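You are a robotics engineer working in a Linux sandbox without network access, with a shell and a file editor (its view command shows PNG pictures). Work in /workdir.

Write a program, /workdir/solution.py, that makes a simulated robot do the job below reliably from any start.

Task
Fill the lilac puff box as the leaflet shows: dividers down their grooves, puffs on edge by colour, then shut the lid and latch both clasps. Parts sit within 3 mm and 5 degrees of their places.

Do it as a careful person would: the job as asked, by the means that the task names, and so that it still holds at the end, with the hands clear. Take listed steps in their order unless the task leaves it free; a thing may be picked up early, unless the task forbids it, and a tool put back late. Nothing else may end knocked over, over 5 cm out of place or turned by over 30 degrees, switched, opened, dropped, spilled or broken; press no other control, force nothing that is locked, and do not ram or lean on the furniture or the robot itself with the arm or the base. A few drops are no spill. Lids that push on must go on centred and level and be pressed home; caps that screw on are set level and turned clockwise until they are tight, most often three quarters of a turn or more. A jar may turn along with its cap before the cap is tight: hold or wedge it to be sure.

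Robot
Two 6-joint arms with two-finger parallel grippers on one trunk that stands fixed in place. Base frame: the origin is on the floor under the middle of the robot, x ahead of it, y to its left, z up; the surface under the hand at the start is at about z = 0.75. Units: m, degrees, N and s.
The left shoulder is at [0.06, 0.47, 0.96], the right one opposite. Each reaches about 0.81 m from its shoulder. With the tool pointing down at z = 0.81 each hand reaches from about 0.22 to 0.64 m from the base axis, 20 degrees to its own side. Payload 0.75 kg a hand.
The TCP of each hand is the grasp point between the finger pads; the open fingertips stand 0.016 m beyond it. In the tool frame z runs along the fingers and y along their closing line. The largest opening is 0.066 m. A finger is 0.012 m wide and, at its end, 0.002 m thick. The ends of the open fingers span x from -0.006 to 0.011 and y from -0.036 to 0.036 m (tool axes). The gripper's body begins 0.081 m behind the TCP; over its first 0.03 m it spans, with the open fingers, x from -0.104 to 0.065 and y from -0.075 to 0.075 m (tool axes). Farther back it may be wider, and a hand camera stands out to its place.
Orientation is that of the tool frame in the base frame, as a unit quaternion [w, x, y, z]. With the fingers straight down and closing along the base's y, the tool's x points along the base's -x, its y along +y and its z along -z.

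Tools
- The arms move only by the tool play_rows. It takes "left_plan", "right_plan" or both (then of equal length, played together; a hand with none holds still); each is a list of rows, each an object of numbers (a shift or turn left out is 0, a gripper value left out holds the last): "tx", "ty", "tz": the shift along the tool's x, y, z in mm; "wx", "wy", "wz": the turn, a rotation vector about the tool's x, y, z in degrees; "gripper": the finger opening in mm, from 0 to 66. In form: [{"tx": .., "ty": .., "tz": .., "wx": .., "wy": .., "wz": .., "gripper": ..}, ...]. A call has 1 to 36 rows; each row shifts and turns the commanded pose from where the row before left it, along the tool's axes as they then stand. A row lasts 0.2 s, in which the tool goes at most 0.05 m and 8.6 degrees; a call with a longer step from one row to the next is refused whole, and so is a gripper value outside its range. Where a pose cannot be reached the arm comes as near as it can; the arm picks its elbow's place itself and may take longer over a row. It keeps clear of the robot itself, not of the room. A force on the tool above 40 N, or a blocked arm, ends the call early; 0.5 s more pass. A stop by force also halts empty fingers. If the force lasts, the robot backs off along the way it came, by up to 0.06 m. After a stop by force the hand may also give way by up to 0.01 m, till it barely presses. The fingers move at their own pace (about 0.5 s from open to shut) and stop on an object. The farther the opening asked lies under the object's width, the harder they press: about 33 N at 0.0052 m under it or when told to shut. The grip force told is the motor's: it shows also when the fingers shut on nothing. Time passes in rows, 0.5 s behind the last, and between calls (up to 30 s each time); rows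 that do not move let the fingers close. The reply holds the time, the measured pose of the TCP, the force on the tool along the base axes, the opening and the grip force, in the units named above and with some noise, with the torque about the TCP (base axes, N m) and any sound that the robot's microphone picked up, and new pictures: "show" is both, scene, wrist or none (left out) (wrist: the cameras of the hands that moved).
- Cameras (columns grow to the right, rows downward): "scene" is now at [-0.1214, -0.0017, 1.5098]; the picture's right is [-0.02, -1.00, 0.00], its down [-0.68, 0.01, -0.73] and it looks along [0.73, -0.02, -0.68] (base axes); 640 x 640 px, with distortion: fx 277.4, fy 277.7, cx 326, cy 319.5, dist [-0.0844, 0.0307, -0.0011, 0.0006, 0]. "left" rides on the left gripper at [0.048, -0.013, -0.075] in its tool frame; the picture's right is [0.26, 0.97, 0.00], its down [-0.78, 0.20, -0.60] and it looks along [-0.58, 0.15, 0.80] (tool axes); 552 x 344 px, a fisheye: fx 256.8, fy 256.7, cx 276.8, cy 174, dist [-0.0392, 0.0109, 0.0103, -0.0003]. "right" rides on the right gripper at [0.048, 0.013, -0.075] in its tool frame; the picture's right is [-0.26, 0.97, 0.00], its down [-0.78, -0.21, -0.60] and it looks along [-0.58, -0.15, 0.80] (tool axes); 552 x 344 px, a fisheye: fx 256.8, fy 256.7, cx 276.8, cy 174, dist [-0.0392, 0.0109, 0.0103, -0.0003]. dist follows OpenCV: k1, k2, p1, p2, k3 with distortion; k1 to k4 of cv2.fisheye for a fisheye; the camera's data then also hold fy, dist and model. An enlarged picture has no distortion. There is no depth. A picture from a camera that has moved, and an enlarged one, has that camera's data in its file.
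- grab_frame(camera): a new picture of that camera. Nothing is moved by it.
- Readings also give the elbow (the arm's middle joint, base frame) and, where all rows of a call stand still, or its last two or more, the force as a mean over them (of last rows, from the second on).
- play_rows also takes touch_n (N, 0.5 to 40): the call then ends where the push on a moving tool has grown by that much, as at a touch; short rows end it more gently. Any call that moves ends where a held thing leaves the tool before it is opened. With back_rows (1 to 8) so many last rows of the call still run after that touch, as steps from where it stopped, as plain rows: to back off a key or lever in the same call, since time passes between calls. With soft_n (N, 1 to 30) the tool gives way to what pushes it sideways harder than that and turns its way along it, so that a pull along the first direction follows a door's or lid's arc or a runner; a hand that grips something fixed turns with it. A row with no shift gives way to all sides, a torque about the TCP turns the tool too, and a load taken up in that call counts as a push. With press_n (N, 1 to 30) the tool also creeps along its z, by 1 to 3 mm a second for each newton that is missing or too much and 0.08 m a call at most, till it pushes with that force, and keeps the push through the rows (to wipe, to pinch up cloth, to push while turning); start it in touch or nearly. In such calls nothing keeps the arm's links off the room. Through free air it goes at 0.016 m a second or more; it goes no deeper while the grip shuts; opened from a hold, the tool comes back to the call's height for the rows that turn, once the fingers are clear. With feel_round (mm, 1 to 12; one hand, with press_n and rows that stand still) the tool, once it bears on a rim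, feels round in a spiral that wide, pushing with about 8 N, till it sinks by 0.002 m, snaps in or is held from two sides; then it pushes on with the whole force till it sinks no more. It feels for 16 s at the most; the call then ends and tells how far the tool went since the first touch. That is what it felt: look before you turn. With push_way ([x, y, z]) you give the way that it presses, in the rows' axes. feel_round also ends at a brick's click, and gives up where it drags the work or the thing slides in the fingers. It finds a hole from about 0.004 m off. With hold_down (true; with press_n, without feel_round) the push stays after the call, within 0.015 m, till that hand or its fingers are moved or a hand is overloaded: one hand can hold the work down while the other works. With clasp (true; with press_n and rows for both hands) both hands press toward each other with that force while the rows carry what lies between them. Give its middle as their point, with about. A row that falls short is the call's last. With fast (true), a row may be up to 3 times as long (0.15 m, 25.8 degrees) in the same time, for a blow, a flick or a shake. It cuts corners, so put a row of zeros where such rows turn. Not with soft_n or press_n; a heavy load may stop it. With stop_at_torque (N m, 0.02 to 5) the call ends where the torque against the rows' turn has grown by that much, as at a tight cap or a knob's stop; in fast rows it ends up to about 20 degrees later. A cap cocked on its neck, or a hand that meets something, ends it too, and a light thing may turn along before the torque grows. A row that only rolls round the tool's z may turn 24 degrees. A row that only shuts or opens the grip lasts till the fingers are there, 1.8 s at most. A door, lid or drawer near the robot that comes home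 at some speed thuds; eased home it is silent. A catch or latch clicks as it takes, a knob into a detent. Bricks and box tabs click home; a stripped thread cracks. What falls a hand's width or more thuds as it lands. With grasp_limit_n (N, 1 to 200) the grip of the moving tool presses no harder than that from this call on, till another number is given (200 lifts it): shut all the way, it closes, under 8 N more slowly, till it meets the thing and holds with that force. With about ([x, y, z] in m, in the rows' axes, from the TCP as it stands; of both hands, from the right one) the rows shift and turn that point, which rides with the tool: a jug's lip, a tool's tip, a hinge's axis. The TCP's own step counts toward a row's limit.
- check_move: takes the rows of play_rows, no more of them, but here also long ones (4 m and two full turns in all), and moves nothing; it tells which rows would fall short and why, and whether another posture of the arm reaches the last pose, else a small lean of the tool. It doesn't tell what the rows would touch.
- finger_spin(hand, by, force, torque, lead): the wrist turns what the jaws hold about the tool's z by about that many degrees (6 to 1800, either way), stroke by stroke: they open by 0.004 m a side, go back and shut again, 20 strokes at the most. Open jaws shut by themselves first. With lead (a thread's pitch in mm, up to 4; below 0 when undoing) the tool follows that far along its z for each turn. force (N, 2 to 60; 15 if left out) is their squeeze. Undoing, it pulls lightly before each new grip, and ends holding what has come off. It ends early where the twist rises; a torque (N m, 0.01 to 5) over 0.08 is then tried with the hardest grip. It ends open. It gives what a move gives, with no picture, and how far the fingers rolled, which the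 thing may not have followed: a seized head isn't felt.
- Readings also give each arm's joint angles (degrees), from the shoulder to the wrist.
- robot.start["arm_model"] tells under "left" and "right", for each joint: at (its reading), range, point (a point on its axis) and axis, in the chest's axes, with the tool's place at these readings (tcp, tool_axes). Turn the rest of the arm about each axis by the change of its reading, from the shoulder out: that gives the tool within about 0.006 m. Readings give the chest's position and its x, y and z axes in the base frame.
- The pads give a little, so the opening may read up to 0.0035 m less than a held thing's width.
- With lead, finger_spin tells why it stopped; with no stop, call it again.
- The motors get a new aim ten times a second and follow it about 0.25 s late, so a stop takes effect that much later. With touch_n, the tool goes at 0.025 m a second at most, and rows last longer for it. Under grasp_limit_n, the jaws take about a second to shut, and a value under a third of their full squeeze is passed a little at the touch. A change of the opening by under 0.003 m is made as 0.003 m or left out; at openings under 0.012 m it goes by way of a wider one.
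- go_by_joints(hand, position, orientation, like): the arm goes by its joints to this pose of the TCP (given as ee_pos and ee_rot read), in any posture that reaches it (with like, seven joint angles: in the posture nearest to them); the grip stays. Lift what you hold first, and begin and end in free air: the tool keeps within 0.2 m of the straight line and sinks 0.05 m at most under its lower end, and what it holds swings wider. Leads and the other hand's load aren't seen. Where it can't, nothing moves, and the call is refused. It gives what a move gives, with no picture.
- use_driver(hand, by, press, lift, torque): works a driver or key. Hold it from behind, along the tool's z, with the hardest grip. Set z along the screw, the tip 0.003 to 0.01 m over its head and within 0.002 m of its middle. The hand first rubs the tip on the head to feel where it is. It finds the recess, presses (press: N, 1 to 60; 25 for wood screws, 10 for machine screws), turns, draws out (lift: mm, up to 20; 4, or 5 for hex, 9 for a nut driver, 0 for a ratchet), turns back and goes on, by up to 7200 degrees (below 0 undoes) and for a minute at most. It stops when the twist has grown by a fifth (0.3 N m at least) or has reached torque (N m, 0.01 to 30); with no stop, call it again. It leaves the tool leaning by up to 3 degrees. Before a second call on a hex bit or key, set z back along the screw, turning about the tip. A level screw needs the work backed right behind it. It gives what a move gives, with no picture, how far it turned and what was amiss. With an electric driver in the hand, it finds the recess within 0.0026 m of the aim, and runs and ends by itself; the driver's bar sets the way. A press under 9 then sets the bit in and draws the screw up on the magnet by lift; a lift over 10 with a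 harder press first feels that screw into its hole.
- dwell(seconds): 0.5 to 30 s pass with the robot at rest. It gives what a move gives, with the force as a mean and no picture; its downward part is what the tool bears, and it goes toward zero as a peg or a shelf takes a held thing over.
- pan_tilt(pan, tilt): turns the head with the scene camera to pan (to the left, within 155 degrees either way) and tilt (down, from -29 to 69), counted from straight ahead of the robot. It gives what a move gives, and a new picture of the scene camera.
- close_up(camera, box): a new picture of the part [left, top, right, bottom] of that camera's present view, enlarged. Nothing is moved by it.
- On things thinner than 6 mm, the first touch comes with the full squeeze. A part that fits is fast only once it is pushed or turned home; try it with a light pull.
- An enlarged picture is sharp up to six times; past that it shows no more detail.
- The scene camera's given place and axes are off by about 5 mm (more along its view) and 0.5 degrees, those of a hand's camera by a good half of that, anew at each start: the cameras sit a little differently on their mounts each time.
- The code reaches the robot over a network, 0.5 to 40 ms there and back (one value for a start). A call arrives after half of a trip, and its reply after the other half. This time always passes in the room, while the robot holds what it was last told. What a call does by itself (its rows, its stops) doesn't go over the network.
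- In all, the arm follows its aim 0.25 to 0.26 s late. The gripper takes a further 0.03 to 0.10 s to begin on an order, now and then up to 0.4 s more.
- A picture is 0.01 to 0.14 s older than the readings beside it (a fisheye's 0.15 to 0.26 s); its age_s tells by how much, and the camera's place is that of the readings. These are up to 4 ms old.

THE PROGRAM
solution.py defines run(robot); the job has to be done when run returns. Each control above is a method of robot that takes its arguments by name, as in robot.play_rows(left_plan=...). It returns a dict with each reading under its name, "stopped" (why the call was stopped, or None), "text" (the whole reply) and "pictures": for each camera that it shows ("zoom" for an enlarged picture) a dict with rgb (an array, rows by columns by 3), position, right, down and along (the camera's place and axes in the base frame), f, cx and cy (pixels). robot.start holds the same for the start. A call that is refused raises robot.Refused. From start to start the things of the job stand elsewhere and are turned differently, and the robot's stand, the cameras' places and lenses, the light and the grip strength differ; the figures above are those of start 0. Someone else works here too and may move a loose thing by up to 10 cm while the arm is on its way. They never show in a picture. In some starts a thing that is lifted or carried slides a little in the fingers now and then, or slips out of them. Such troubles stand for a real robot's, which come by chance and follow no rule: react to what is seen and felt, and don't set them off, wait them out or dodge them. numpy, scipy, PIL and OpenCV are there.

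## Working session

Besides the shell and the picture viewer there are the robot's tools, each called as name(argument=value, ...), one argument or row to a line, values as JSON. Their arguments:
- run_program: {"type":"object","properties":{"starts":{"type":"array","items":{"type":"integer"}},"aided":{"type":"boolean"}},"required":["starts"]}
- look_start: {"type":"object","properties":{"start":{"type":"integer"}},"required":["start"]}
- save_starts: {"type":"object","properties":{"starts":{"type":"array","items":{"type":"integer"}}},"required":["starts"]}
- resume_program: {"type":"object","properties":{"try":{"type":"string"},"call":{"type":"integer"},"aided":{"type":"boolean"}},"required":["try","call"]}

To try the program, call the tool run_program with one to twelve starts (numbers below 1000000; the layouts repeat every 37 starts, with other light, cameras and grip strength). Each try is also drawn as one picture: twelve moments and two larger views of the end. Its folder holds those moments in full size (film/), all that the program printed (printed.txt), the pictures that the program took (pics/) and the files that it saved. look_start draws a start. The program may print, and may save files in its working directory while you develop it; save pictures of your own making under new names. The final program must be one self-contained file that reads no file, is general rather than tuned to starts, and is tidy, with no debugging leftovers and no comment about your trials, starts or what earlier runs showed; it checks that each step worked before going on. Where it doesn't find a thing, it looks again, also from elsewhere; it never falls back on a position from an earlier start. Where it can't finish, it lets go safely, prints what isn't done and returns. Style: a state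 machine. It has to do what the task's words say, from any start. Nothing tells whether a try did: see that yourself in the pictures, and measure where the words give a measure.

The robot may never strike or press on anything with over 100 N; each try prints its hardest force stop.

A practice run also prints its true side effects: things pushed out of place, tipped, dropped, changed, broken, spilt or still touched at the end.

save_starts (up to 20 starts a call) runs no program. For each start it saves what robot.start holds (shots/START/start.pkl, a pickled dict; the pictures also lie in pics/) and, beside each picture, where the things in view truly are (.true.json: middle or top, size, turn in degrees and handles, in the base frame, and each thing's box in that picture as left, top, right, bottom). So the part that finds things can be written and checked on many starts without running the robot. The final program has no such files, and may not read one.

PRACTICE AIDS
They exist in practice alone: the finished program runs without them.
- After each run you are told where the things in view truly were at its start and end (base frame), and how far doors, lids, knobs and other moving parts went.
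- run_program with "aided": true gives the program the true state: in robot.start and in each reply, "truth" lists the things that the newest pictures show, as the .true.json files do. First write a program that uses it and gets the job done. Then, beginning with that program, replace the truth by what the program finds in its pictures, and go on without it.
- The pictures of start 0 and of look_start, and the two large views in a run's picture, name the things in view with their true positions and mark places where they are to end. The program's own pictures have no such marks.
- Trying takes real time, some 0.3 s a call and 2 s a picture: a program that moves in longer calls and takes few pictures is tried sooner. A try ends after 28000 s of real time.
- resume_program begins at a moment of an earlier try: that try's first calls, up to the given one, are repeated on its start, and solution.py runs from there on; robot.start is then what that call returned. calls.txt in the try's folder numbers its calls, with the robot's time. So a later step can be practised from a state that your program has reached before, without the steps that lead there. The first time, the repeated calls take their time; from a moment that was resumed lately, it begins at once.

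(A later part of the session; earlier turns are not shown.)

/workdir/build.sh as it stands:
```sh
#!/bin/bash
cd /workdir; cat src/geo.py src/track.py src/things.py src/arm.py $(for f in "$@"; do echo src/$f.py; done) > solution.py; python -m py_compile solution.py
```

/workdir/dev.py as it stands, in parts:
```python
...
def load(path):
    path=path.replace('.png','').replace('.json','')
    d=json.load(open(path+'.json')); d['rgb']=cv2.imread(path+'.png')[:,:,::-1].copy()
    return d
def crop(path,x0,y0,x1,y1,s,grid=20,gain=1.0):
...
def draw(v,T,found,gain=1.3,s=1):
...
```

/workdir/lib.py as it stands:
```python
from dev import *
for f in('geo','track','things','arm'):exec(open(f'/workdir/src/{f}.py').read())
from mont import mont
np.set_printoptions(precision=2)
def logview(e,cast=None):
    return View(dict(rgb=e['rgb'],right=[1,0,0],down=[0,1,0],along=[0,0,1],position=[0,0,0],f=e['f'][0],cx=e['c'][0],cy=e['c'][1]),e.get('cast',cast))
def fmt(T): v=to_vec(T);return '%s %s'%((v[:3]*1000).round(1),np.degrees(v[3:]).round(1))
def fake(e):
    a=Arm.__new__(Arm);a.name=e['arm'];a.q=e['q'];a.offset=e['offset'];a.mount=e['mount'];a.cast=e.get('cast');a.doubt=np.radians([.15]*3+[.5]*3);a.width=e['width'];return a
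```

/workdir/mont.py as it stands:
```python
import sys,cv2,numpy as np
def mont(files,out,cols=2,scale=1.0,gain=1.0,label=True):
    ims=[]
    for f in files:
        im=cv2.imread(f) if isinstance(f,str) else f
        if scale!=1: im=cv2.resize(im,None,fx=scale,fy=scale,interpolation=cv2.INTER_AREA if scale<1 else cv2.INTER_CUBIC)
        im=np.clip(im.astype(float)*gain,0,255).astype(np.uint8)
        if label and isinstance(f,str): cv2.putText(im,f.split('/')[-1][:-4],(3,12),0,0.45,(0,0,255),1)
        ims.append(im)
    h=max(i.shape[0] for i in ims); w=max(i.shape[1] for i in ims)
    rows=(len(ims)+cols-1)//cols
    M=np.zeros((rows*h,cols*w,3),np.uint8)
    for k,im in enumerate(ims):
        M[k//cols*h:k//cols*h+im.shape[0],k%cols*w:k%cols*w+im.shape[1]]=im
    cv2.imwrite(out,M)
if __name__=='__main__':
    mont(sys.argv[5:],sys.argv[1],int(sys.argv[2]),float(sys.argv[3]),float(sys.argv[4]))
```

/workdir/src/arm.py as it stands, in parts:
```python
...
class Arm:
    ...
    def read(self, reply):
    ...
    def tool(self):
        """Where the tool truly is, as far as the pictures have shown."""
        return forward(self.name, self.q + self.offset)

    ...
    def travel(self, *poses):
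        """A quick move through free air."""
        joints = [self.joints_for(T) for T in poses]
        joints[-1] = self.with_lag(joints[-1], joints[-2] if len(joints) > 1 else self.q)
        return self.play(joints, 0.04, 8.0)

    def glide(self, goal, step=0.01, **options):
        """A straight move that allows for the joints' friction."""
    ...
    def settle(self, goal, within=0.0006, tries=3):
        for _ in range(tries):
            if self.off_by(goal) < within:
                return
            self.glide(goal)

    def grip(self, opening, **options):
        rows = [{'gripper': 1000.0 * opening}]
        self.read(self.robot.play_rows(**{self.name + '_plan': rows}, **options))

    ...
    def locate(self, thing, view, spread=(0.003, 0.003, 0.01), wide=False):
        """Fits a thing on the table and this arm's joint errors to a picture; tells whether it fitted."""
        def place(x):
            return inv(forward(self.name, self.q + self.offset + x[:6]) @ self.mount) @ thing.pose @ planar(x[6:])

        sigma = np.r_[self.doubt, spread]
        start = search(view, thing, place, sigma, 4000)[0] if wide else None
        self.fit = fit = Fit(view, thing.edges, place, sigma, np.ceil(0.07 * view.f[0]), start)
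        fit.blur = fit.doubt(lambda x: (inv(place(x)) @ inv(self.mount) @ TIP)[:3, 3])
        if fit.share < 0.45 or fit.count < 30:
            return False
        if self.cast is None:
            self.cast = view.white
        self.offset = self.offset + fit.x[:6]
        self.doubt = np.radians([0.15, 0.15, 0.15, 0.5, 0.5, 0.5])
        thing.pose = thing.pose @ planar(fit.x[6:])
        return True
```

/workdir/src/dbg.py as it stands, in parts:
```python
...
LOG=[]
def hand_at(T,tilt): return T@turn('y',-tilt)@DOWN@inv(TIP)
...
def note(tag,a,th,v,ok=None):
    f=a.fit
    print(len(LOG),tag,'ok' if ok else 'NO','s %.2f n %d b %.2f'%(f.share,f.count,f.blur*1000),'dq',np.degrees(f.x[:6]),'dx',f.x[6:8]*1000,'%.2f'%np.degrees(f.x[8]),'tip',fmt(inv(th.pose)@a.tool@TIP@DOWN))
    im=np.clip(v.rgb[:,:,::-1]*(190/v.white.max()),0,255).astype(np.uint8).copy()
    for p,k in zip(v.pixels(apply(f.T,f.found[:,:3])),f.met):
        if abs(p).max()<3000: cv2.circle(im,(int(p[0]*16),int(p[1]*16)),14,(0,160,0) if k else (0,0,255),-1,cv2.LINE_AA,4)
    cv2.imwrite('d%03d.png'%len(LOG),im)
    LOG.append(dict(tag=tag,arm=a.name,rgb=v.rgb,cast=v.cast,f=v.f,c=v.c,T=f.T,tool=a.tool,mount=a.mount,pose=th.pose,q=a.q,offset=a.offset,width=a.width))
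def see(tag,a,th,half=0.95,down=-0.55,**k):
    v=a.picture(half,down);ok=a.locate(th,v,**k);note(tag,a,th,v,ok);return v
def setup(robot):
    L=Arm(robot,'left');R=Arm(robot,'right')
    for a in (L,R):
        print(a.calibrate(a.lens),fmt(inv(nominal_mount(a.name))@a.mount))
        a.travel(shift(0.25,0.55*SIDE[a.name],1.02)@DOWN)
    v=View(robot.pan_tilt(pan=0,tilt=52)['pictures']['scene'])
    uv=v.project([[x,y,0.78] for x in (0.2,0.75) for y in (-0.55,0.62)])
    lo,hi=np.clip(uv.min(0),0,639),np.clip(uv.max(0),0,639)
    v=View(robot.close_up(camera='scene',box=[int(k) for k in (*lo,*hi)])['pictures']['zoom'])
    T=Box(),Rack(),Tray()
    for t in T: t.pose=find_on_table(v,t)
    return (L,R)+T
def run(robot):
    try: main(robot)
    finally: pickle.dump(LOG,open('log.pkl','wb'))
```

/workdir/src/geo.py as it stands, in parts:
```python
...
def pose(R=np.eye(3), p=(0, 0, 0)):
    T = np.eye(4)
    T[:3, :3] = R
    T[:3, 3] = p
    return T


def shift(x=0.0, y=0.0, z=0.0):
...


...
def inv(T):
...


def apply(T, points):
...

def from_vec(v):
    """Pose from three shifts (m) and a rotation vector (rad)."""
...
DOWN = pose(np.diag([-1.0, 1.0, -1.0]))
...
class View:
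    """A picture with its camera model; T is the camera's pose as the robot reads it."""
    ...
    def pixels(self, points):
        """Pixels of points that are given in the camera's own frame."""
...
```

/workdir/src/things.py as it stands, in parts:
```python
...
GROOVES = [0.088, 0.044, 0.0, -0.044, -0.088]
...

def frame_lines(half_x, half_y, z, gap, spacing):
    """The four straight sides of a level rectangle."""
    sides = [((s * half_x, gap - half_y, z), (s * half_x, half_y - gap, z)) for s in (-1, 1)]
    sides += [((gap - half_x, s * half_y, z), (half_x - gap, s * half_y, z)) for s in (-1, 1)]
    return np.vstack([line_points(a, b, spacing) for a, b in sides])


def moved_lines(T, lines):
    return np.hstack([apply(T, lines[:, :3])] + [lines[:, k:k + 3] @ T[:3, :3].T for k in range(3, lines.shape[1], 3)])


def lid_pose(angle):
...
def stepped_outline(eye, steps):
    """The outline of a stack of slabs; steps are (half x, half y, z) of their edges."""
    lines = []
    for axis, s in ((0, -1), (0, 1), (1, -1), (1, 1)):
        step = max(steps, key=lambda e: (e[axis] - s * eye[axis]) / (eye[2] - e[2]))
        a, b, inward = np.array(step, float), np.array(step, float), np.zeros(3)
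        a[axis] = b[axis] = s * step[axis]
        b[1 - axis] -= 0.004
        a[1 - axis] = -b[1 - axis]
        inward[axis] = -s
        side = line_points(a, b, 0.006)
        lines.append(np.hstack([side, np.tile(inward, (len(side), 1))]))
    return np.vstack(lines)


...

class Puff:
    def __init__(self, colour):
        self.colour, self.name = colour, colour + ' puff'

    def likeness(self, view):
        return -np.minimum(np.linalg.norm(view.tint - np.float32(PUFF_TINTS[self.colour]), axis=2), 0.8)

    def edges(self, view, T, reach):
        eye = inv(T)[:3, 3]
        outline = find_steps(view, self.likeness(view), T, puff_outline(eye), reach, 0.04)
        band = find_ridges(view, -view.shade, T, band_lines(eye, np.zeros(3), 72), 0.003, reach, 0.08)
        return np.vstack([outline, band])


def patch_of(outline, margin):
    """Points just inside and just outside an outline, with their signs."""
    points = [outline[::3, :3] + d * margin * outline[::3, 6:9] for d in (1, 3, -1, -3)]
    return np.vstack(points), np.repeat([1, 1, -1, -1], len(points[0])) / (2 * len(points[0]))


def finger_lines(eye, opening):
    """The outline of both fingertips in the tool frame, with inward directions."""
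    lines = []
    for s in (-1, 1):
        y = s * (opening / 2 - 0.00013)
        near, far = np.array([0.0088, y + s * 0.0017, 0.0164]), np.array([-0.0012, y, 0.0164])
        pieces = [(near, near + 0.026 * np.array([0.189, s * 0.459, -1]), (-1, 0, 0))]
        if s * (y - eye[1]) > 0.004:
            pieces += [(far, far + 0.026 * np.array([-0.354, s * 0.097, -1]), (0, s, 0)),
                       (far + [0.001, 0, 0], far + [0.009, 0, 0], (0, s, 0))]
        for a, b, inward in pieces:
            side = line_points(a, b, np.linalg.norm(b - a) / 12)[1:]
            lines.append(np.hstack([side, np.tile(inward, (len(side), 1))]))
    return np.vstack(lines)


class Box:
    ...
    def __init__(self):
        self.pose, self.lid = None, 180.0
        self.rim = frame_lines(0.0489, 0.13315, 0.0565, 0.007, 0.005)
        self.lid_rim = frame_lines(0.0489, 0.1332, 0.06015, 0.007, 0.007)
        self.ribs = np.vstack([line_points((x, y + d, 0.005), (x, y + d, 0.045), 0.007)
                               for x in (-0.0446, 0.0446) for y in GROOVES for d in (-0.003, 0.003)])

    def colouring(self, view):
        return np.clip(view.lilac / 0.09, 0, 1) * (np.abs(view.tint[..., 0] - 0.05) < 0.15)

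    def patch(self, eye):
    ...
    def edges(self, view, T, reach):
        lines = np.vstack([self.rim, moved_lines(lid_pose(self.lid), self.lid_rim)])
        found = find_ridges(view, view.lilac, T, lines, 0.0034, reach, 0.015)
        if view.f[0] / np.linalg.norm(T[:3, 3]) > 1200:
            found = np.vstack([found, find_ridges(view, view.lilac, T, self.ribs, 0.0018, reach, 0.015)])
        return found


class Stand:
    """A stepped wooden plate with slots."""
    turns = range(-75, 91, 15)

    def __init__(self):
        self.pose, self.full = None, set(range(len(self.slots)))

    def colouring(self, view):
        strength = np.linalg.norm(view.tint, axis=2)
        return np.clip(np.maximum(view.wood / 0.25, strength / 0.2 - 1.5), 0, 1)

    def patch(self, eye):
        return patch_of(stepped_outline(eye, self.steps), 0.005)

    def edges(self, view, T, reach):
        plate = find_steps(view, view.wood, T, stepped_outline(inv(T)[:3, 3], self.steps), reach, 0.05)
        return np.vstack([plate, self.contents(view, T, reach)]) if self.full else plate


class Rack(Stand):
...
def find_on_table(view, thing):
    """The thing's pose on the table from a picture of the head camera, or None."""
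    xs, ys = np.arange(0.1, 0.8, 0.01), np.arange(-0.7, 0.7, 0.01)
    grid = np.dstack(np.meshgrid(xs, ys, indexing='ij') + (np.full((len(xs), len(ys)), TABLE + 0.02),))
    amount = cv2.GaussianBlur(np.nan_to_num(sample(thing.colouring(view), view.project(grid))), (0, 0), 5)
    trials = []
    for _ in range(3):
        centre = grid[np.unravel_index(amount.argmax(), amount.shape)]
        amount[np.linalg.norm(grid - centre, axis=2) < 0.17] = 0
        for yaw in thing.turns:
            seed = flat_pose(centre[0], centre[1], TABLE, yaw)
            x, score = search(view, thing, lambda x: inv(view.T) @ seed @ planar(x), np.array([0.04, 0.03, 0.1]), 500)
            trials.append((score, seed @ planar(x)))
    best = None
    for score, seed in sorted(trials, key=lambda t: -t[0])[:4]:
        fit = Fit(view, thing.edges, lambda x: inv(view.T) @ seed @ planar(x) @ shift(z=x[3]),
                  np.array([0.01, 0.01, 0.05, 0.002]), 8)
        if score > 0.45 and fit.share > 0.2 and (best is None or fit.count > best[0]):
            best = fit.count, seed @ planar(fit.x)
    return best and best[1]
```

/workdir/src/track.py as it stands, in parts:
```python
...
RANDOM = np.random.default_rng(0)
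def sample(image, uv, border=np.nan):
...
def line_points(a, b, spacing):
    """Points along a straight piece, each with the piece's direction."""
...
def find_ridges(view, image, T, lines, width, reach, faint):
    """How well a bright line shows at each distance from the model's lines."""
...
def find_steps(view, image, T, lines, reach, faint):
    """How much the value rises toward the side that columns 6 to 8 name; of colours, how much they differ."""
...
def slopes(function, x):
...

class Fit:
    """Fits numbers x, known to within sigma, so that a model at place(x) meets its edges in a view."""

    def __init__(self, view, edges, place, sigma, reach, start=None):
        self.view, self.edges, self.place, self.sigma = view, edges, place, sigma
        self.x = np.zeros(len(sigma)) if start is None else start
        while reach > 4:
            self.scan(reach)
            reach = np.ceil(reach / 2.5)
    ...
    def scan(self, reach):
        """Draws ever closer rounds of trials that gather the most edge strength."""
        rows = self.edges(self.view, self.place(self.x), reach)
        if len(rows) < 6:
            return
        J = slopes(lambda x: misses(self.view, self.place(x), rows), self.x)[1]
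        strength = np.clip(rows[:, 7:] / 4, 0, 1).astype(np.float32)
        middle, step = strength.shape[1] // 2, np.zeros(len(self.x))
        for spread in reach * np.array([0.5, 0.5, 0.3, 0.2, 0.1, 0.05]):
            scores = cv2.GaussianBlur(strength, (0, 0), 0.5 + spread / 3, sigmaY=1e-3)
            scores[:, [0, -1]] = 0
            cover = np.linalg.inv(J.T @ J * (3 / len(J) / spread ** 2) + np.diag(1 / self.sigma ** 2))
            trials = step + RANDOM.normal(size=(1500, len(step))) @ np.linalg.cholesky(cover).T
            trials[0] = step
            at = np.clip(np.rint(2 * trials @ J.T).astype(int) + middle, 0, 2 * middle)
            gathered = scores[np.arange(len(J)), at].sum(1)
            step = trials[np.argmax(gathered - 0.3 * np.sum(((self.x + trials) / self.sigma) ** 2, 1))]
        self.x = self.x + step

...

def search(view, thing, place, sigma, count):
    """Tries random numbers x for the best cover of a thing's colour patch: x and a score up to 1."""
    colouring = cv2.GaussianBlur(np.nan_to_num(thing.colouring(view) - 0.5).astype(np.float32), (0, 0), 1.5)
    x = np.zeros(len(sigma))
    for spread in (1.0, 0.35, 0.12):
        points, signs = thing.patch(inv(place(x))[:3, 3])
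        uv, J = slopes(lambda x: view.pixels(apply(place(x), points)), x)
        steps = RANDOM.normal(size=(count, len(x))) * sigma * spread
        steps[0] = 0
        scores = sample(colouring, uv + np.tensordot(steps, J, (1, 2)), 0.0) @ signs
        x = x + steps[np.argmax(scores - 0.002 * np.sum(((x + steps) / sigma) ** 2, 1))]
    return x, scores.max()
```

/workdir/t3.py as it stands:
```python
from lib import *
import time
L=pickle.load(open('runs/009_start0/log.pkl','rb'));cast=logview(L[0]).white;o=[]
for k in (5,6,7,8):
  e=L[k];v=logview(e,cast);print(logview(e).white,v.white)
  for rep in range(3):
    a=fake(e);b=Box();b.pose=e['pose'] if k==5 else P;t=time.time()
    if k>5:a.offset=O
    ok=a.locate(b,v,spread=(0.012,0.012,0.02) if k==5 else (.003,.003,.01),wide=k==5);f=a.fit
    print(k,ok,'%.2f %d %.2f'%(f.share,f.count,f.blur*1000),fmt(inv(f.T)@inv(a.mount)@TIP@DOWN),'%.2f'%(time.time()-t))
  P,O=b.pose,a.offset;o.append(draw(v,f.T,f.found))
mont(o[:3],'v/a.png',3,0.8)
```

View /workdir/v/a.png

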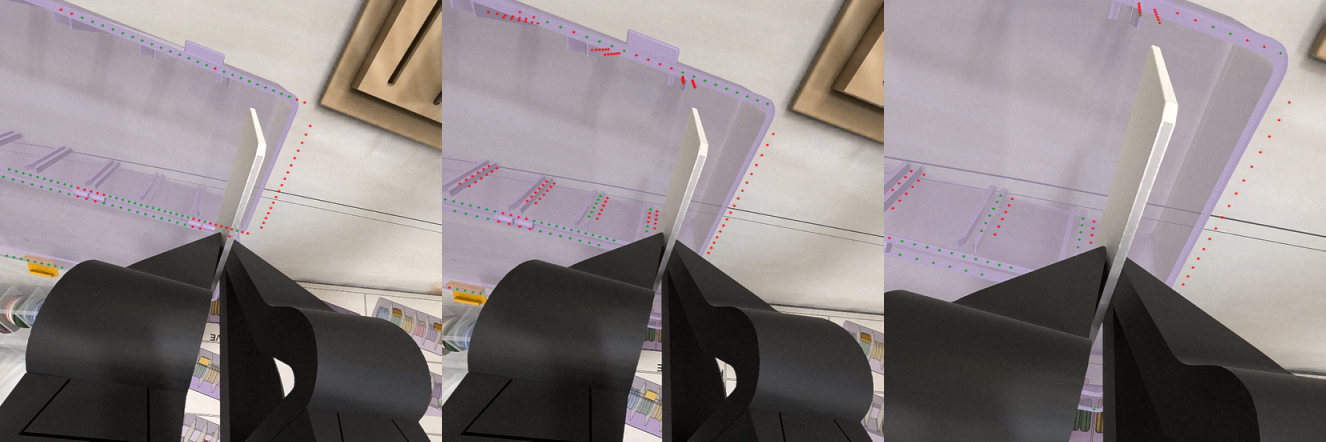

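```bash
cd /workdir && cat > t4.py <<'E'
from lib import *
fs,Ts,G=pickle.load(open('v/boxfit.pkl','rb'))
L=pickle.load(open('runs/009_start0/log.pkl','rb'));cast=logview(L[0]).white
for f,T in zip(fs,Ts):
    v=View(load(f));eye=inv(T)[:3,3]*1000;o=''
    for ax,s,h,l in((0,-1,48.9,120),(0,1,48.9,120),(1,-1,133.15,38),(1,1,133.15,38)):
        d=np.arange(-6,6,0.1);t=np.arange(-l,l,1.);P=np.zeros((len(t),len(d),3));P[...,ax]=s*(h+d);P[...,1-ax]=t[:,None];P[...,2]=58
        val=sample(v.lilac,v.pixels(apply(T,P/1000)));ok=np.isfinite(val).all(1)
        if ok.sum()<30: o+=' |'+' '*32;continue
        p=np.median(val[ok],0);g=p[8:]-p[:-8];dd=d[4:-4]
        o+=' | e%5.0f in %5.2f %.2f out %5.2f %.2f'%(s*eye[ax]-h,dd[g.argmax()],g.max(),dd[g.argmin()],-g.min())
    print('%3.0f'%eye[2],o)
e=L[19];v=logview(e,cast);g=lambda v:cv2.applyColorMap(np.clip(np.nan_to_num(v.lilac)*800+20,0,255).astype(np.uint8),cv2.COLORMAP_TURBO)[:400]
mont([g(logview(L[k],cast)) for k in(6,7,19)],'v/a.png',3,0.85)
E
python t4.py
```

```text
766  | e  458 in -1.40 0.05 out  2.50 0.02 | e -555 in -3.10 0.03 out  0.90 0.03 | e  -33 in -2.10 0.05 out  2.10 0.10 | e -234 in -2.30 0.06 out  1.20 0.10
275  | e    1 in -1.80 0.05 out  1.90 0.09 | e  -99 in  5.10 0.02 out  1.80 0.03 | e -121 in -2.60 0.04 out  1.10 0.08 | e -145 in -2.90 0.03 out  0.90 0.05
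209  | e   -1 in -1.90 0.06 out  1.80 0.13 | e  -97 in -2.80 0.02 out  0.90 0.03 | e -119 in -2.90 0.05 out  0.70 0.10 | e -147 in -3.50 0.04 out  0.60 0.06
176  | e   80 in -1.30 0.04 out  2.60 0.02 | e -178 in -4.00 0.01 out  1.00 0.01 |                                 |                                
243  | e  -33 in -2.10 0.07 out  1.50 0.11 | e  -65 in  5.50 0.04 out  1.20 0.05 |                                 | e -104 in -2.70 0.04 out  1.00 0.07
207  | e   -5 in -5.30 0.04 out  1.80 0.11 | e  -93 in -2.60 0.02 out  0.90 0.03 |                                 | e    3 in -1.80 0.06 out  1.90 0.10
188  |                                 | e  -54 in  4.70 0.03 out  1.80 0.04 | e -337 in -5.60 0.01 out  4.30 0.05 | e   70 in -1.40 0.05 out  3.10 0.02
195  | e   -8 in -1.90 0.08 out  1.70 0.14 | e  -89 in -2.60 0.03 out  0.80 0.03 |                                 | e  -96 in -2.90 0.04 out  0.80 0.07
359  | e   -5 in -1.80 0.04 out  1.80 0.06 | e  -92 in  5.50 0.02 out  1.70 0.03 | e -119 in -2.50 0.03 out  1.60 0.06 | e -148 in -3.10 0.02 out  1.60 0.04
259  | e   23 in -1.70 0.04 out  2.00 0.05 | e -121 in -2.80 0.02 out  0.80 0.02 | e -117 in -2.50 0.04 out  1.20 0.08 | e -150 in -3.00 0.03 out  0.90 0.05
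200  | e   52 in -1.50 0.05 out  2.30 0.03 | e -150 in -4.80 0.01 out  0.50 0.01 |                                 |                                
```

View /workdir/v/a.png

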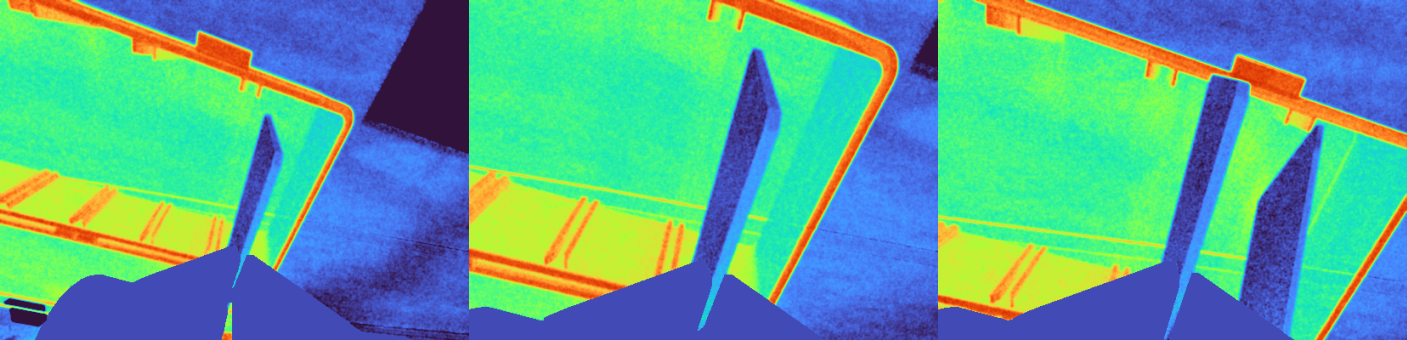

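```bash
cd /workdir && python - <<'E'
s=open('src/track.py').read()
s=s[:s.index('def search')]+'''def search(view, thing, place, sigma, count):
    """Draws trials of numbers x for the best cover of a thing's colour patch: x and a score up to 1."""
    colouring = np.nan_to_num(thing.colouring(view) - 0.5).astype(np.float32)
    x = np.zeros(len(sigma))
    for spread in (60, 30, 15, 8, 4):
        points, signs = thing.patch(inv(place(x))[:3, 3])
        uv, J = slopes(lambda x: view.pixels(apply(place(x), points)), x)
        near = np.all(np.abs(uv - [view.w / 2, view.h / 2]) < 0.6 * view.w, 1) & (apply(place(x), points)[:, 2] > 0.03)
        if near.sum() < 10:
            return x, 0.0
        steps = draw_steps(J[near].reshape(-1, len(x)), sigma, spread, count)
        blurred = cv2.GaussianBlur(colouring, (0, 0), 1 + spread / 15)
        scores = sample(blurred, uv[near] + np.tensordot(steps, J[near], (1, 2)), 0.0) @ signs[near]
        x = x + steps[np.argmax(scores - 0.001 * np.sum(((x + steps) / sigma) ** 2, 1))]
    return x, scores.max()
'''
s=s.replace('''class Fit:''','''def draw_steps(J, sigma, spread, count):
    """Random steps, the first of them zero, that move a model's pixels by about spread."""
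    cover = np.linalg.inv(J.T @ J * (3 / len(J) / spread ** 2) + np.diag(1 / sigma ** 2))
    steps = RANDOM.normal(size=(count, len(sigma))) @ np.linalg.cholesky(cover).T
    steps[0] = 0
    return steps


class Fit:''')
a=s.index("            cover = np.linalg.inv(J.T @ J * (3 / len(J) / spread ** 2) + np.diag(1 / self.sigma");b=s.index("            at = np.clip")
s=s[:a]+"            trials = step + draw_steps(J, self.sigma, spread, 1500)\n"+s[b:]
open('src/track.py','w').write(s)
s=open('src/arm.py').read()
s=s.replace("np.ceil(0.07 * view.f[0])","np.ceil((0.13 if wide else 0.08) * view.f[0])")
open('src/arm.py','w').write(s)
E
python t3.py; sed -i 's/D=inv(W)@r\[0\].*/D=inv(W)@r;o+=" | %5.0f %5.0f %5.1f"%(D[0,3]*1000,D[1,3]*1000,yaw_of(D))/' t2.py;  python t2.py runs/008_start*/pics/005_zoom.png
```

```text
[164.63 160.02 153.73] [158.8  152.39 145.03]
5 True 0.84 96 0.70 [ -0.2 103.4 147.4] [ -0.6 -10.4   0.8] 0.14
5 True 0.84 96 0.70 [ -0.2 103.4 147.4] [ -0.6 -10.4   0.8] 0.10
5 True 0.83 95 0.70 [ -0.2 103.4 147.4] [ -0.6 -10.4   0.8] 0.09
[159.2  154.85 149.01] [151.3  145.19 138.18]
6 True 0.48 78 0.58 [  4.   96.8 105.7] [ -0.7 -10.6   0.3] 0.08
6 True 0.47 77 0.58 [  4.   96.8 105.7] [ -0.7 -10.6   0.3] 0.05
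6 True 0.47 77 0.58 [  4.   96.8 105.7] [ -0.7 -10.6   0.3] 0.05
[156.93 153.34 149.84] [144.74 138.9  132.19]
7 True 0.77 57 0.82 [ 2.7 97.3 98.6] [ -0.9 -10.6   0.5] 0.10
7 True 0.78 58 0.82 [ 2.6 97.3 98.7] [ -0.9 -10.6   0.5] 0.07
7 True 0.76 56 0.82 [ 2.8 97.3 98.6] [ -0.9 -10.5   0.5] 0.08
[167.56 163.78 159.91] [153.42 147.23 140.12]
8 True 0.77 54 0.84 [ 2.2 99.2 98.5] [ -0.4 -10.6   0.4] 0.10
8 True 0.77 54 0.84 [ 2.2 99.2 98.5] [ -0.4 -10.6   0.4] 0.07
8 True 0.77 54 0.84 [ 2.1 99.2 98.5] [ -0.4 -10.6   0.4] 0.07
1  |    10    -3   0.2 |     5    -5  -0.2 |     3    -4  -0.2
12  |     6   -10  -0.4 |    -3    -7  -0.7 |    -2   -12  -0.5
14  |    21     3   0.2 |    19     2   0.6 |    17     5   0.3
17  |     7    -2   0.3 |     6    -1  -0.4 |     1    -5  -0.5
2  |    14     0   0.6 |     7    -1   0.6 |     9    -0   0.2
20  |    10     1  -0.4 |    10     2  -0.9 |     4    -1  -0.5
26  |     9     2  -0.1 |     3     5  -0.2 |     2     2  -0.4
6  |     8    -3  -0.5 |     5    -0  -0.2 |     0    -3  -0.4
1.7076971530914307
```

View /workdir/v/a.png

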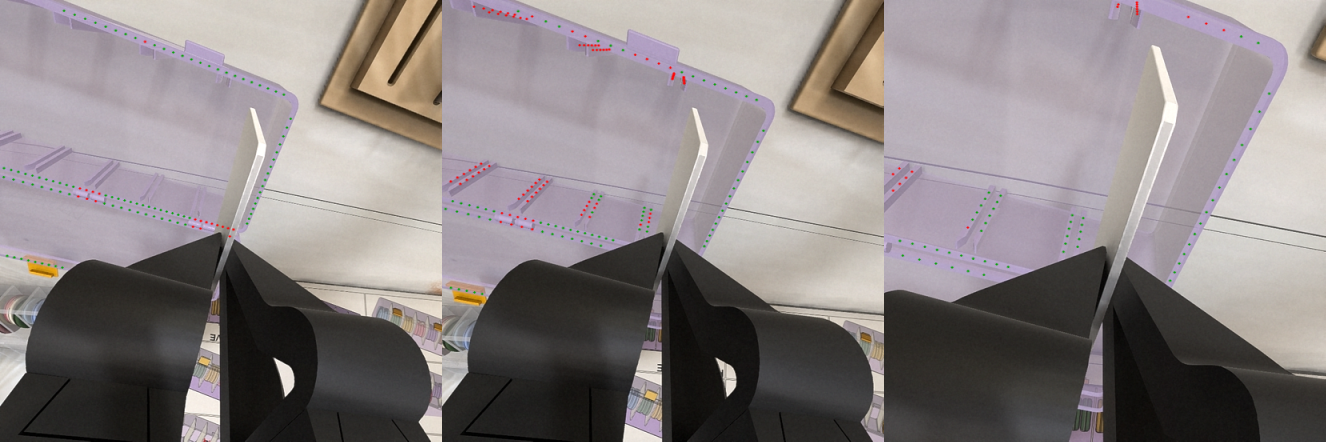

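```bash
cd /workdir && python - <<'E'
s=open('src/things.py').read()
a=s.index("        self.rim = frame_lines");b=s.index("    def colouring(self, view):\n        return np.clip(view.lilac")
s=s[:a]+'''        rim, lid_rim = frame_lines(0.0489, 0.13315, 0.0565, 0.007, 0.004), frame_lines(0.0489, 0.1332, 0.06015, 0.007, 0.007)
        self.rim, self.lid_rim = (lines[self.plain(lines)] for lines in (rim, lid_rim))
        self.ribs = np.vstack([line_points((x, y + d, 0.005), (x, y + d, 0.045), 0.007)
                               for x in (-0.0446, 0.0446) for y in GROOVES for d in (-0.003, 0.003)])

    @staticmethod
    def plain(lines):
        """Which points of a rim are clear of the catches and the hinges."""
        x, y = lines[:, 0], np.abs(lines[:, 1])
        catch = (x < -0.048) & (np.abs(y - 0.075) < 0.016)
        hinge = (x > 0.048) & ((y < 0.012) | (np.abs(y - 0.096) < 0.012))
        return ~catch & ~hinge

'''+s[b:]
a=s.index("        lines = np.vstack([self.rim, moved_lines");b=s.index("class Stand")
s=s[:a]+'''        eye = inv(T)[:3, 3]
        outside = np.sum((eye - self.rim[:, :3]) * -self.rim[:, 6:9], 1)
        grazing = np.abs(outside) < 0.25 * (eye[2] - 0.0565)
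        lines = np.vstack([self.rim[~grazing], moved_lines(lid_pose(self.lid), self.lid_rim)])
        found = [find_ridges(view, view.lilac, T, lines, 0.0035, reach, 0.015)]
        if grazing.any():
            clean = self.rim[grazing]
            clean[:, 6:9] *= np.where(outside[grazing] > 0, -1, 1)[:, None]
            clean[:, :3] -= 0.00183 * clean[:, 6:9]
            found.append(find_steps(view, view.lilac, T, clean, reach, 0.012))
        sight = np.abs(eye - self.ribs[:, :3])
        ribs = self.ribs[(sight[:, 1] < 0.7 * sight[:, 0]) & (sight[:, 0] > 0.3 * sight[:, 2])]
        if len(ribs) and view.f[0] / np.linalg.norm(eye) > 1200:
            found.append(find_ridges(view, view.lilac, T, ribs, 0.0018, reach, 0.012))
        return np.vstack(found)


'''+s[b:]
a=s.index("def frame_lines");b=s.index("def moved_lines")
s=s[:a]+'''def edge_points(a, b, inward, spacing):
    side = line_points(a, b, spacing)
    return np.hstack([side, np.tile(inward, (len(side), 1))])


def frame_lines(half_x, half_y, z, gap, spacing):
    """The four straight sides of a level rectangle, with inward directions."""
    sides = [((s * half_x, gap - half_y, z), (s * half_x, half_y - gap, z), (-s, 0, 0)) for s in (-1, 1)]
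    sides += [((gap - half_x, s * half_y, z), (half_x - gap, s * half_y, z), (0, -s, 0)) for s in (-1, 1)]
    return np.vstack([edge_points(*side, spacing) for side in sides])


'''+s[b:]
s=s.replace('''        side = line_points(a, b, 0.006)
        lines.append(np.hstack([side, np.tile(inward, (len(side), 1))]))
''','''        lines.append(edge_points(a, b, inward, 0.006))
''').replace('''        for a, b, inward in pieces:
            side = line_points(a, b, np.linalg.norm(b - a) / 12)[1:]
            lines.append(np.hstack([side, np.tile(inward, (len(side), 1))]))
''','''        lines += [edge_points(a, b, inward, np.linalg.norm(b - a) / 12)[1:] for a, b, inward in pieces]
''')
s=s.replace('''class Puff:''','''class Divider:
    name = 'divider'
    half = np.array([0.0465, 0.001, 0.027])

    def edges(self, view, T, reach):
        eye, (x, y, z) = inv(T)[:3, 3], self.half
        s = np.sign(eye[1])
        sides = [((0.005 - x, d, z), (x - 0.005, d, z), 0.003) for d in (-y, y)]
        sides += [((0.002 - x, s * y, -z), (x - 0.002, s * y, -z), 0.003)]
        for end in (-x, x):
            sides.append(((end, s * y, 0.002 - z), (end, s * y, z - 0.005), 0.002))
            if eye[0] / end > 1.1:
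                sides.append(((end, -s * y, 0.002 - z), (end, -s * y, z - 0.005), 0.002))
                sides.append(((end, -y / 3, -z), (end, y / 3, -z), 0.0002))
        lines = np.vstack([line_points(*side) for side in sides])
        return find_steps(view, np.dstack([3 * view.tint, view.shade]), T, lines, reach, 0.04)


class Puff:''')
open('src/things.py','w').write(s)
E
cat > t5.py <<'E'
from lib import *
L=pickle.load(open('runs/009_start0/log.pkl','rb'));cast=logview(L[0]).white;o=[]
for k0,slot,ks in ((3,4,(3,4,5,6,7,8)),(15,3,(15,16,17,18,19,20))):
  e=L[k0];held=inv(e['tool'])@e['pose']@shift(*Rack.slots[slot])
  for k in ks:
    e=L[k];v=logview(e,cast);sig=np.r_[.002,.0003,.002,np.radians([.5,1.5,.4])]
    f=Fit(v,Divider().edges,lambda x:inv(e['mount'])@held@from_vec(x),sig,np.ceil(0.025*v.f[0]))
    c=lambda x:apply(from_vec(x),[-.0465,0,-.027])
    print(k,'%.2f %d'%(f.share,f.count),f.x[:3]*1000,np.degrees(f.x[3:]),'corner',(c(f.x)-c(0*f.x))*1000,np.sqrt(np.diag(f.cover))*[1e3,1e3,1e3,57,57,57])
    if k in(4,7,19):o.append(draw(v,f.T,f.found,s=2)[:700,450:900])
mont(o,'v/a.png',3,0.9)
E
python t5.py; python - <<'E'
exec(open('/workdir/t3.py').read().replace("mont(o[:3],'v/a.png',3,0.8)","").replace('range(3)','range(1)'))
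E
```

```text
3 0.95 79 [-0.11 -0.04  5.29] [ 1.36 -1.    0.36] corner [0.37 0.32 4.49] [0.35 0.3  2.04 0.21 0.33 0.24]
4 0.90 77 [-0.53 -0.75  5.  ] [-0.2  -0.17  0.27] corner [-0.45 -1.06  4.85] [0.24 0.22 1.53 0.18 0.28 0.16]
5 0.96 81 [-0.26 -0.7   4.46] [-0.14 -0.36  0.18] corner [-0.09 -0.91  4.17] [0.34 0.29 2.04 0.24 0.35 0.25]
6 0.96 81 [-0.28 -0.67  4.37] [-0.17 -0.33  0.24] corner [-0.13 -0.94  4.1 ] [0.34 0.3  2.04 0.24 0.35 0.25]
7 0.97 83 [-0.52 -0.81  5.65] [-0.05 -0.41  0.23] corner [-0.33 -1.03  5.32] [0.23 0.21 1.48 0.17 0.26 0.16]
8 0.97 83 [-0.51 -0.8   5.6 ] [-0.06 -0.42  0.24] corner [-0.31 -1.03  5.25] [0.23 0.22 1.48 0.17 0.26 0.16]
15 0.73 43 [-0.68  0.04  3.58] [0.5  2.84 1.23] corner [-1.95 -0.74  5.92] [0.1  0.35 2.62 0.28 0.34 0.32]
16 0.88 52 [ 0.23 -0.73  4.46] [-0.02 -0.13 -0.11] corner [ 0.29 -0.66  4.36] [0.03 0.29 2.29 0.21 0.14 0.17]
17 1.00 59 [ 0.31 -0.46  3.03] [-0.04 -0.24 -0.05] corner [ 0.43 -0.44  2.84] [0.05 0.34 2.65 0.26 0.2  0.31]
18 1.00 59 [ 0.31 -0.46  2.76] [ 0.01 -0.15 -0.09] corner [ 0.38 -0.39  2.64] [0.05 0.34 2.69 0.26 0.2  0.31]
19 0.94 59 [ 0.26 -0.71  5.25] [ 0.21 -0.11 -0.07] corner [ 0.32 -0.56  5.16] [0.03 0.27 2.1  0.2  0.12 0.17]
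20 0.89 55 [ 0.41 -0.71  5.08] [ 0.23  0.05 -0.1 ] corner [ 0.39 -0.52  5.12] [0.03 0.27 2.11 0.2  0.16 0.17]
[164.63 160.02 153.73] [158.8  152.39 145.03]
5 True 0.89 94 0.71 [ -0.1 103.4 147.5] [ -0.6 -10.3   0.8] 0.14
[159.2  154.85 149.01] [151.3  145.19 138.18]
6 True 0.92 92 0.65 [  3.8  97.  105.5] [ -0.8 -10.8   0.3] 0.06
[156.93 153.34 149.84] [144.74 138.9  132.19]
7 True 1.00 68 0.78 [ 2.5 97.5 98.5] [ -0.9 -10.8   0.4] 0.08
[167.56 163.78 159.91] [153.42 147.23 140.12]
8 True 0.96 65 0.80 [ 2.  99.4 98.2] [ -0.5 -10.9   0.3] 0.08
```

View /workdir/v/a.png

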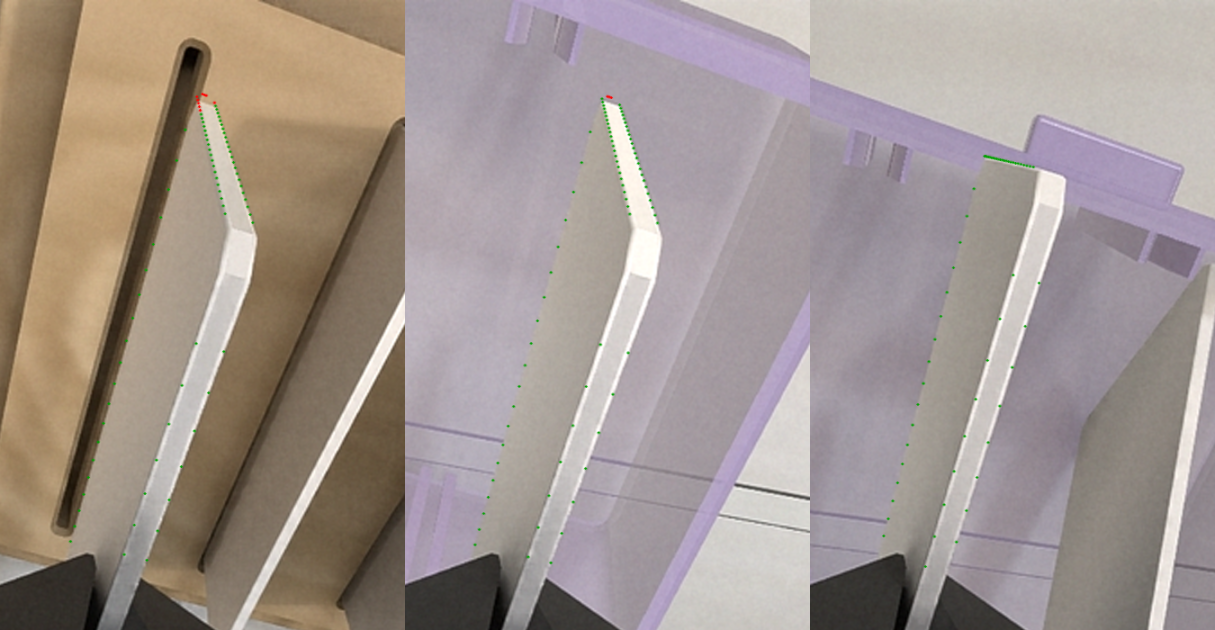

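```bash
cd /workdir && cat > t5.py <<'E'
from lib import *
L=pickle.load(open('runs/009_start0/log.pkl','rb'));cast=logview(L[0]).white;o=[]
for th in (1.1,1.15,1.2):
 Divider.half=np.array([.0465,th/1000,.027])
 for k0,slot,ks in ((3,4,(4,7)),(15,3,(16,19))):
  e=L[k0];held=inv(e['tool'])@e['pose']@shift(*Rack.slots[slot])
  for k in ks:
    e=L[k];v=logview(e,cast);sig=np.r_[.002,.0003,.002,np.radians([.5,1.5,.4])]
    f=Fit(v,Divider().edges,lambda x:inv(e['mount'])@held@from_vec(x),sig,np.ceil(0.025*v.f[0]))
    print(th,k,'%.2f %d'%(f.share,f.count),fmt(from_vec(f.x)),fmt(held@from_vec(f.x)@DOWN))
E
python t5.py; python - <<'E'
import sys;sys.path.insert(0,'/workdir')
from dev import *
from mont import mont
L=pickle.load(open('/workdir/runs/009_start0/log.pkl','rb'))
mont([crop(L[k]['rgb'][:,:,::-1].copy(),x,y,x+220,y+220,2,grid=0,gain=1.3) for k,x,y in((12,200,40),(19,332,60),(24,250,20))],'/workdir/v/a.png',3)
E
```

```text
1.1 4 0.92 82 [ 0.3 -0.3  1.2] [-0.4 -0.1 -0. ] [ 3.9 -0.  24.1] [-0.2 10.2  0.1]
1.1 7 1.00 89 [ 0.4 -0.3  1.9] [-0.2 -0.3 -0. ] [ 3.8 -0.1 23.5] [-0.3 10.   0.1]
1.1 16 0.98 60 [ 0.2 -0.6  3.3] [-0.1 -0.1 -0.2] [ 2.2 -0.2 22.1] [-0.1 -0.1 -0.1]
1.1 19 0.95 61 [ 0.2 -0.4  2.7] [ 0.1 -0.1 -0.1] [ 2.2 -0.  22.7] [-0.2 -0.1 -0.2]
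1.15 4 0.96 86 [ 0.7 -0.  -0.5] [-0.5 -0.  -0. ] [ 3.8  0.3 26. ] [-0.  10.3  0.1]
1.15 7 1.00 90 [ 0.8  0.  -0.5] [-0.4 -0.1  0. ] [ 3.8  0.3 25.9] [-0.1 10.2  0.1]
1.15 16 0.98 60 [ 0.2 -0.3  1.3] [-0.2 -0.1 -0.2] [ 2.2  0.  24. ] [ 0.  -0.1 -0.1]
1.15 19 0.97 62 [ 0.2 -0.1  0.6] [-0.  -0.1 -0.2] [ 2.2  0.2 24.8] [-0.1 -0.1 -0.1]
1.2 4 0.96 87 [ 1.   0.2 -2.3] [-0.6  0.   0. ] [ 3.8  0.5 27.7] [ 0.1 10.4  0.1]
1.2 7 1.00 91 [ 1.2  0.3 -2.7] [-0.6  0.1  0. ] [ 3.8  0.6 28.2] [ 0.1 10.4  0. ]
1.2 16 0.98 62 [ 0.2 -0.  -0.5] [-0.3 -0.2 -0.2] [ 2.2  0.3 25.9] [ 0.2 -0.1 -0.2]
1.2 19 0.97 62 [ 0.2  0.1 -1.1] [-0.1 -0.1 -0.1] [ 2.2  0.5 26.5] [ 0.  -0.1 -0.2]
```

View /workdir/v/a.png

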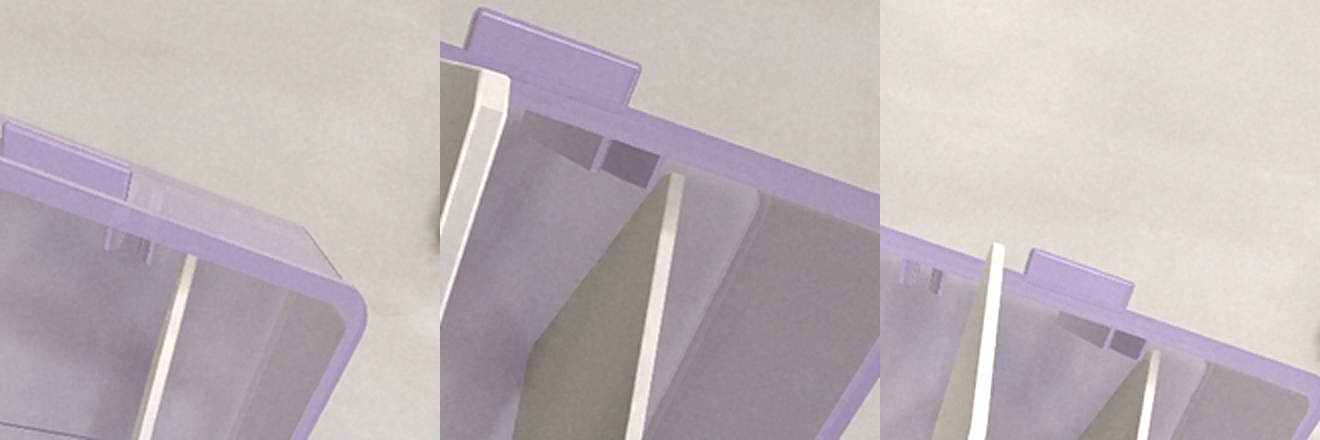

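```bash
cd /workdir && sed -i 's/half = np.array(\[0.0465, 0.001, 0.027\])/half = np.array([0.0465, 0.00115, 0.027])/' src/things.py && python - <<'E'
s=open('src/things.py').read()
s=s.replace("    half = np.array([0.0465","    play = np.r_[0.002, 0.0003, 0.0015, np.radians([0.5, 1.5, 0.4])]\n    half = np.array([0.0465")
s=s.replace("class Puff:\n","class Puff:\n    play = np.r_[0.002, 0.001, 0.002, np.radians([2.0, 0.01, 2.0])]\n\n")
open('src/things.py','w').write(s)
s=open('src/arm.py').read()
s+='''
    def inspect(self, part, view):
        """Fits the pose of the held part to a picture; tells whether it fitted."""
        self.fit = fit = Fit(view, part.edges, lambda x: inv(self.mount) @ self.held @ from_vec(x), part.play,
                             np.ceil(0.04 * view.f[0]))
        if fit.share < 0.5 or fit.count < 15:
            return False
        self.held = self.held @ from_vec(fit.x)
        return True
'''
open('src/arm.py','w').write(s)
s=open('src/dbg.py').read()
s=s.replace('''def setup''','''def insp(a,part,v,frame):
    ok=a.inspect(part,v);f=a.fit
    print('    held','ok' if ok else 'NO','s %.2f n %d'%(f.share,f.count),fmt(a.held@DOWN),'at',fmt(inv(frame)@a.tool@a.held))
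    fn='d%03d.png'%(len(LOG)-1);im=cv2.imread(fn);LOG[-1]['held']=a.held
    for p,k in zip(v.pixels(apply(f.T,f.found[:,:3])),f.met):
        if abs(p).max()<3000: cv2.circle(im,(int(p[0]*16),int(p[1]*16)),14,(255,100,0) if k else (0,140,255),-1,cv2.LINE_AA,4)
    cv2.imwrite(fn,im);return ok
def setup''')
s=s.replace("""'dq',np.degrees(f.x[:6]),'dx',f.x[6:8]*1000,'%.2f'%np.degrees(f.x[8]),""","""'moved',fmt(inv(f.place(0*f.x))@f.T),""")
s=s.replace("finally: pickle.dump(LOG,open('log.pkl','wb'))","finally: pickle.dump(LOG,open('log.pkl','wb'));print(('.'*99+'\\n')*0)")
s=s.replace("def run(robot):","import builtins,sys\nOUT=[]\ndef print(*a):\n    OUT.append(' '.join(map(str,a)));open('out.txt','a').write(OUT[-1]+'\\n')\ndef run(robot):")
open('src/dbg.py','w').write(s)
E
cat > src/x1.py <<'E'

def main(robot):
    L,R,box,rack,tray=setup(robot)
    L.travel(hand_at(rack.pose@shift(0.02,0,0.2),0))
    see('rack high',L,rack,1.0,-0.3,spread=(0.012,0.012,0.02),wide=True)
    L.travel(hand_at(box.pose@shift(0.0,0.03,0.24),10))
    see('box high',L,box,1.0,-0.3,spread=(0.012,0.012,0.02),wide=True)
    dv=Divider()
    for k,g,tilt,dxs in ((4,4,20,(0,)),(3,3,10,(1.0,0)),(2,2,10,(-1.0,0)),(1,1,0,(1.8,-1.8,0)),(0,0,0,(0,))):
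        D=lambda:rack.pose@shift(*rack.slots[k])
        L.grip(0.016)
        L.travel(hand_at(D()@shift(z=0.1),tilt),hand_at(D()@shift(z=0.05),tilt))
        see('rack near',L,rack)
        L.glide(hand_at(D()@shift(z=0.009),tilt));L.settle(hand_at(D()@shift(z=0.009),tilt))
        L.grip(0.0)
        see('rack gripped',L,rack)
        L.held=inv(L.tool)@D();print('held',fmt(L.held@DOWN),L.width)
        rack.full.discard(k)
        L.glide(shift(z=0.07)@L.tool)
        F=lambda:box.pose@shift(0,GROOVES[g],0.029)
        G=lambda z,x=0:F()@shift(x/1000,0,z)@inv(L.held)
        L.travel(G(0.085))
        insp(L,dv,see('box high',L,box),F())
        for dx in dxs:
            for it in range(2):
                L.settle(G(0.061,dx),0.0004)
                insp(L,dv,see('hover %s'%dx,L,box,0.7),F())
            L.glide(G(0.050,dx),0.005);print(L.force,L.width)
            insp(L,dv,see('in',L,box,0.7),F())
            if dx: L.glide(G(0.064,dx))
        for z in (0.025,0.004):
            print(L.glide(G(z),0.008),L.force,L.width)
            insp(L,dv,see('deep',L,box),F())
        L.grip(0.012)
        L.glide(shift(z=0.06)@L.tool)
        see('after',L,box)
    L.travel(shift(0.25,0.5,1.0)@DOWN)
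    R.travel(hand_at(tray.pose@shift(0.0,0,0.25),0))
    see('tray high',R,tray,1.0,-0.3,spread=(0.012,0.012,0.02),wide=True)
    R.travel(hand_at(box.pose@shift(0.0,-0.08,0.24),10))
    see('box high',R,box,1.0,-0.3,wide=True)
    pickle.dump((L.__dict__|{'robot':0,'reply':0,'fit':0,'lens':0},R.__dict__|{'robot':0,'reply':0,'fit':0,'lens':0},box.pose,rack.pose,tray.pose),open('state.pkl','wb'))
E
./build.sh dbg x1
```

```text
(no output)
```

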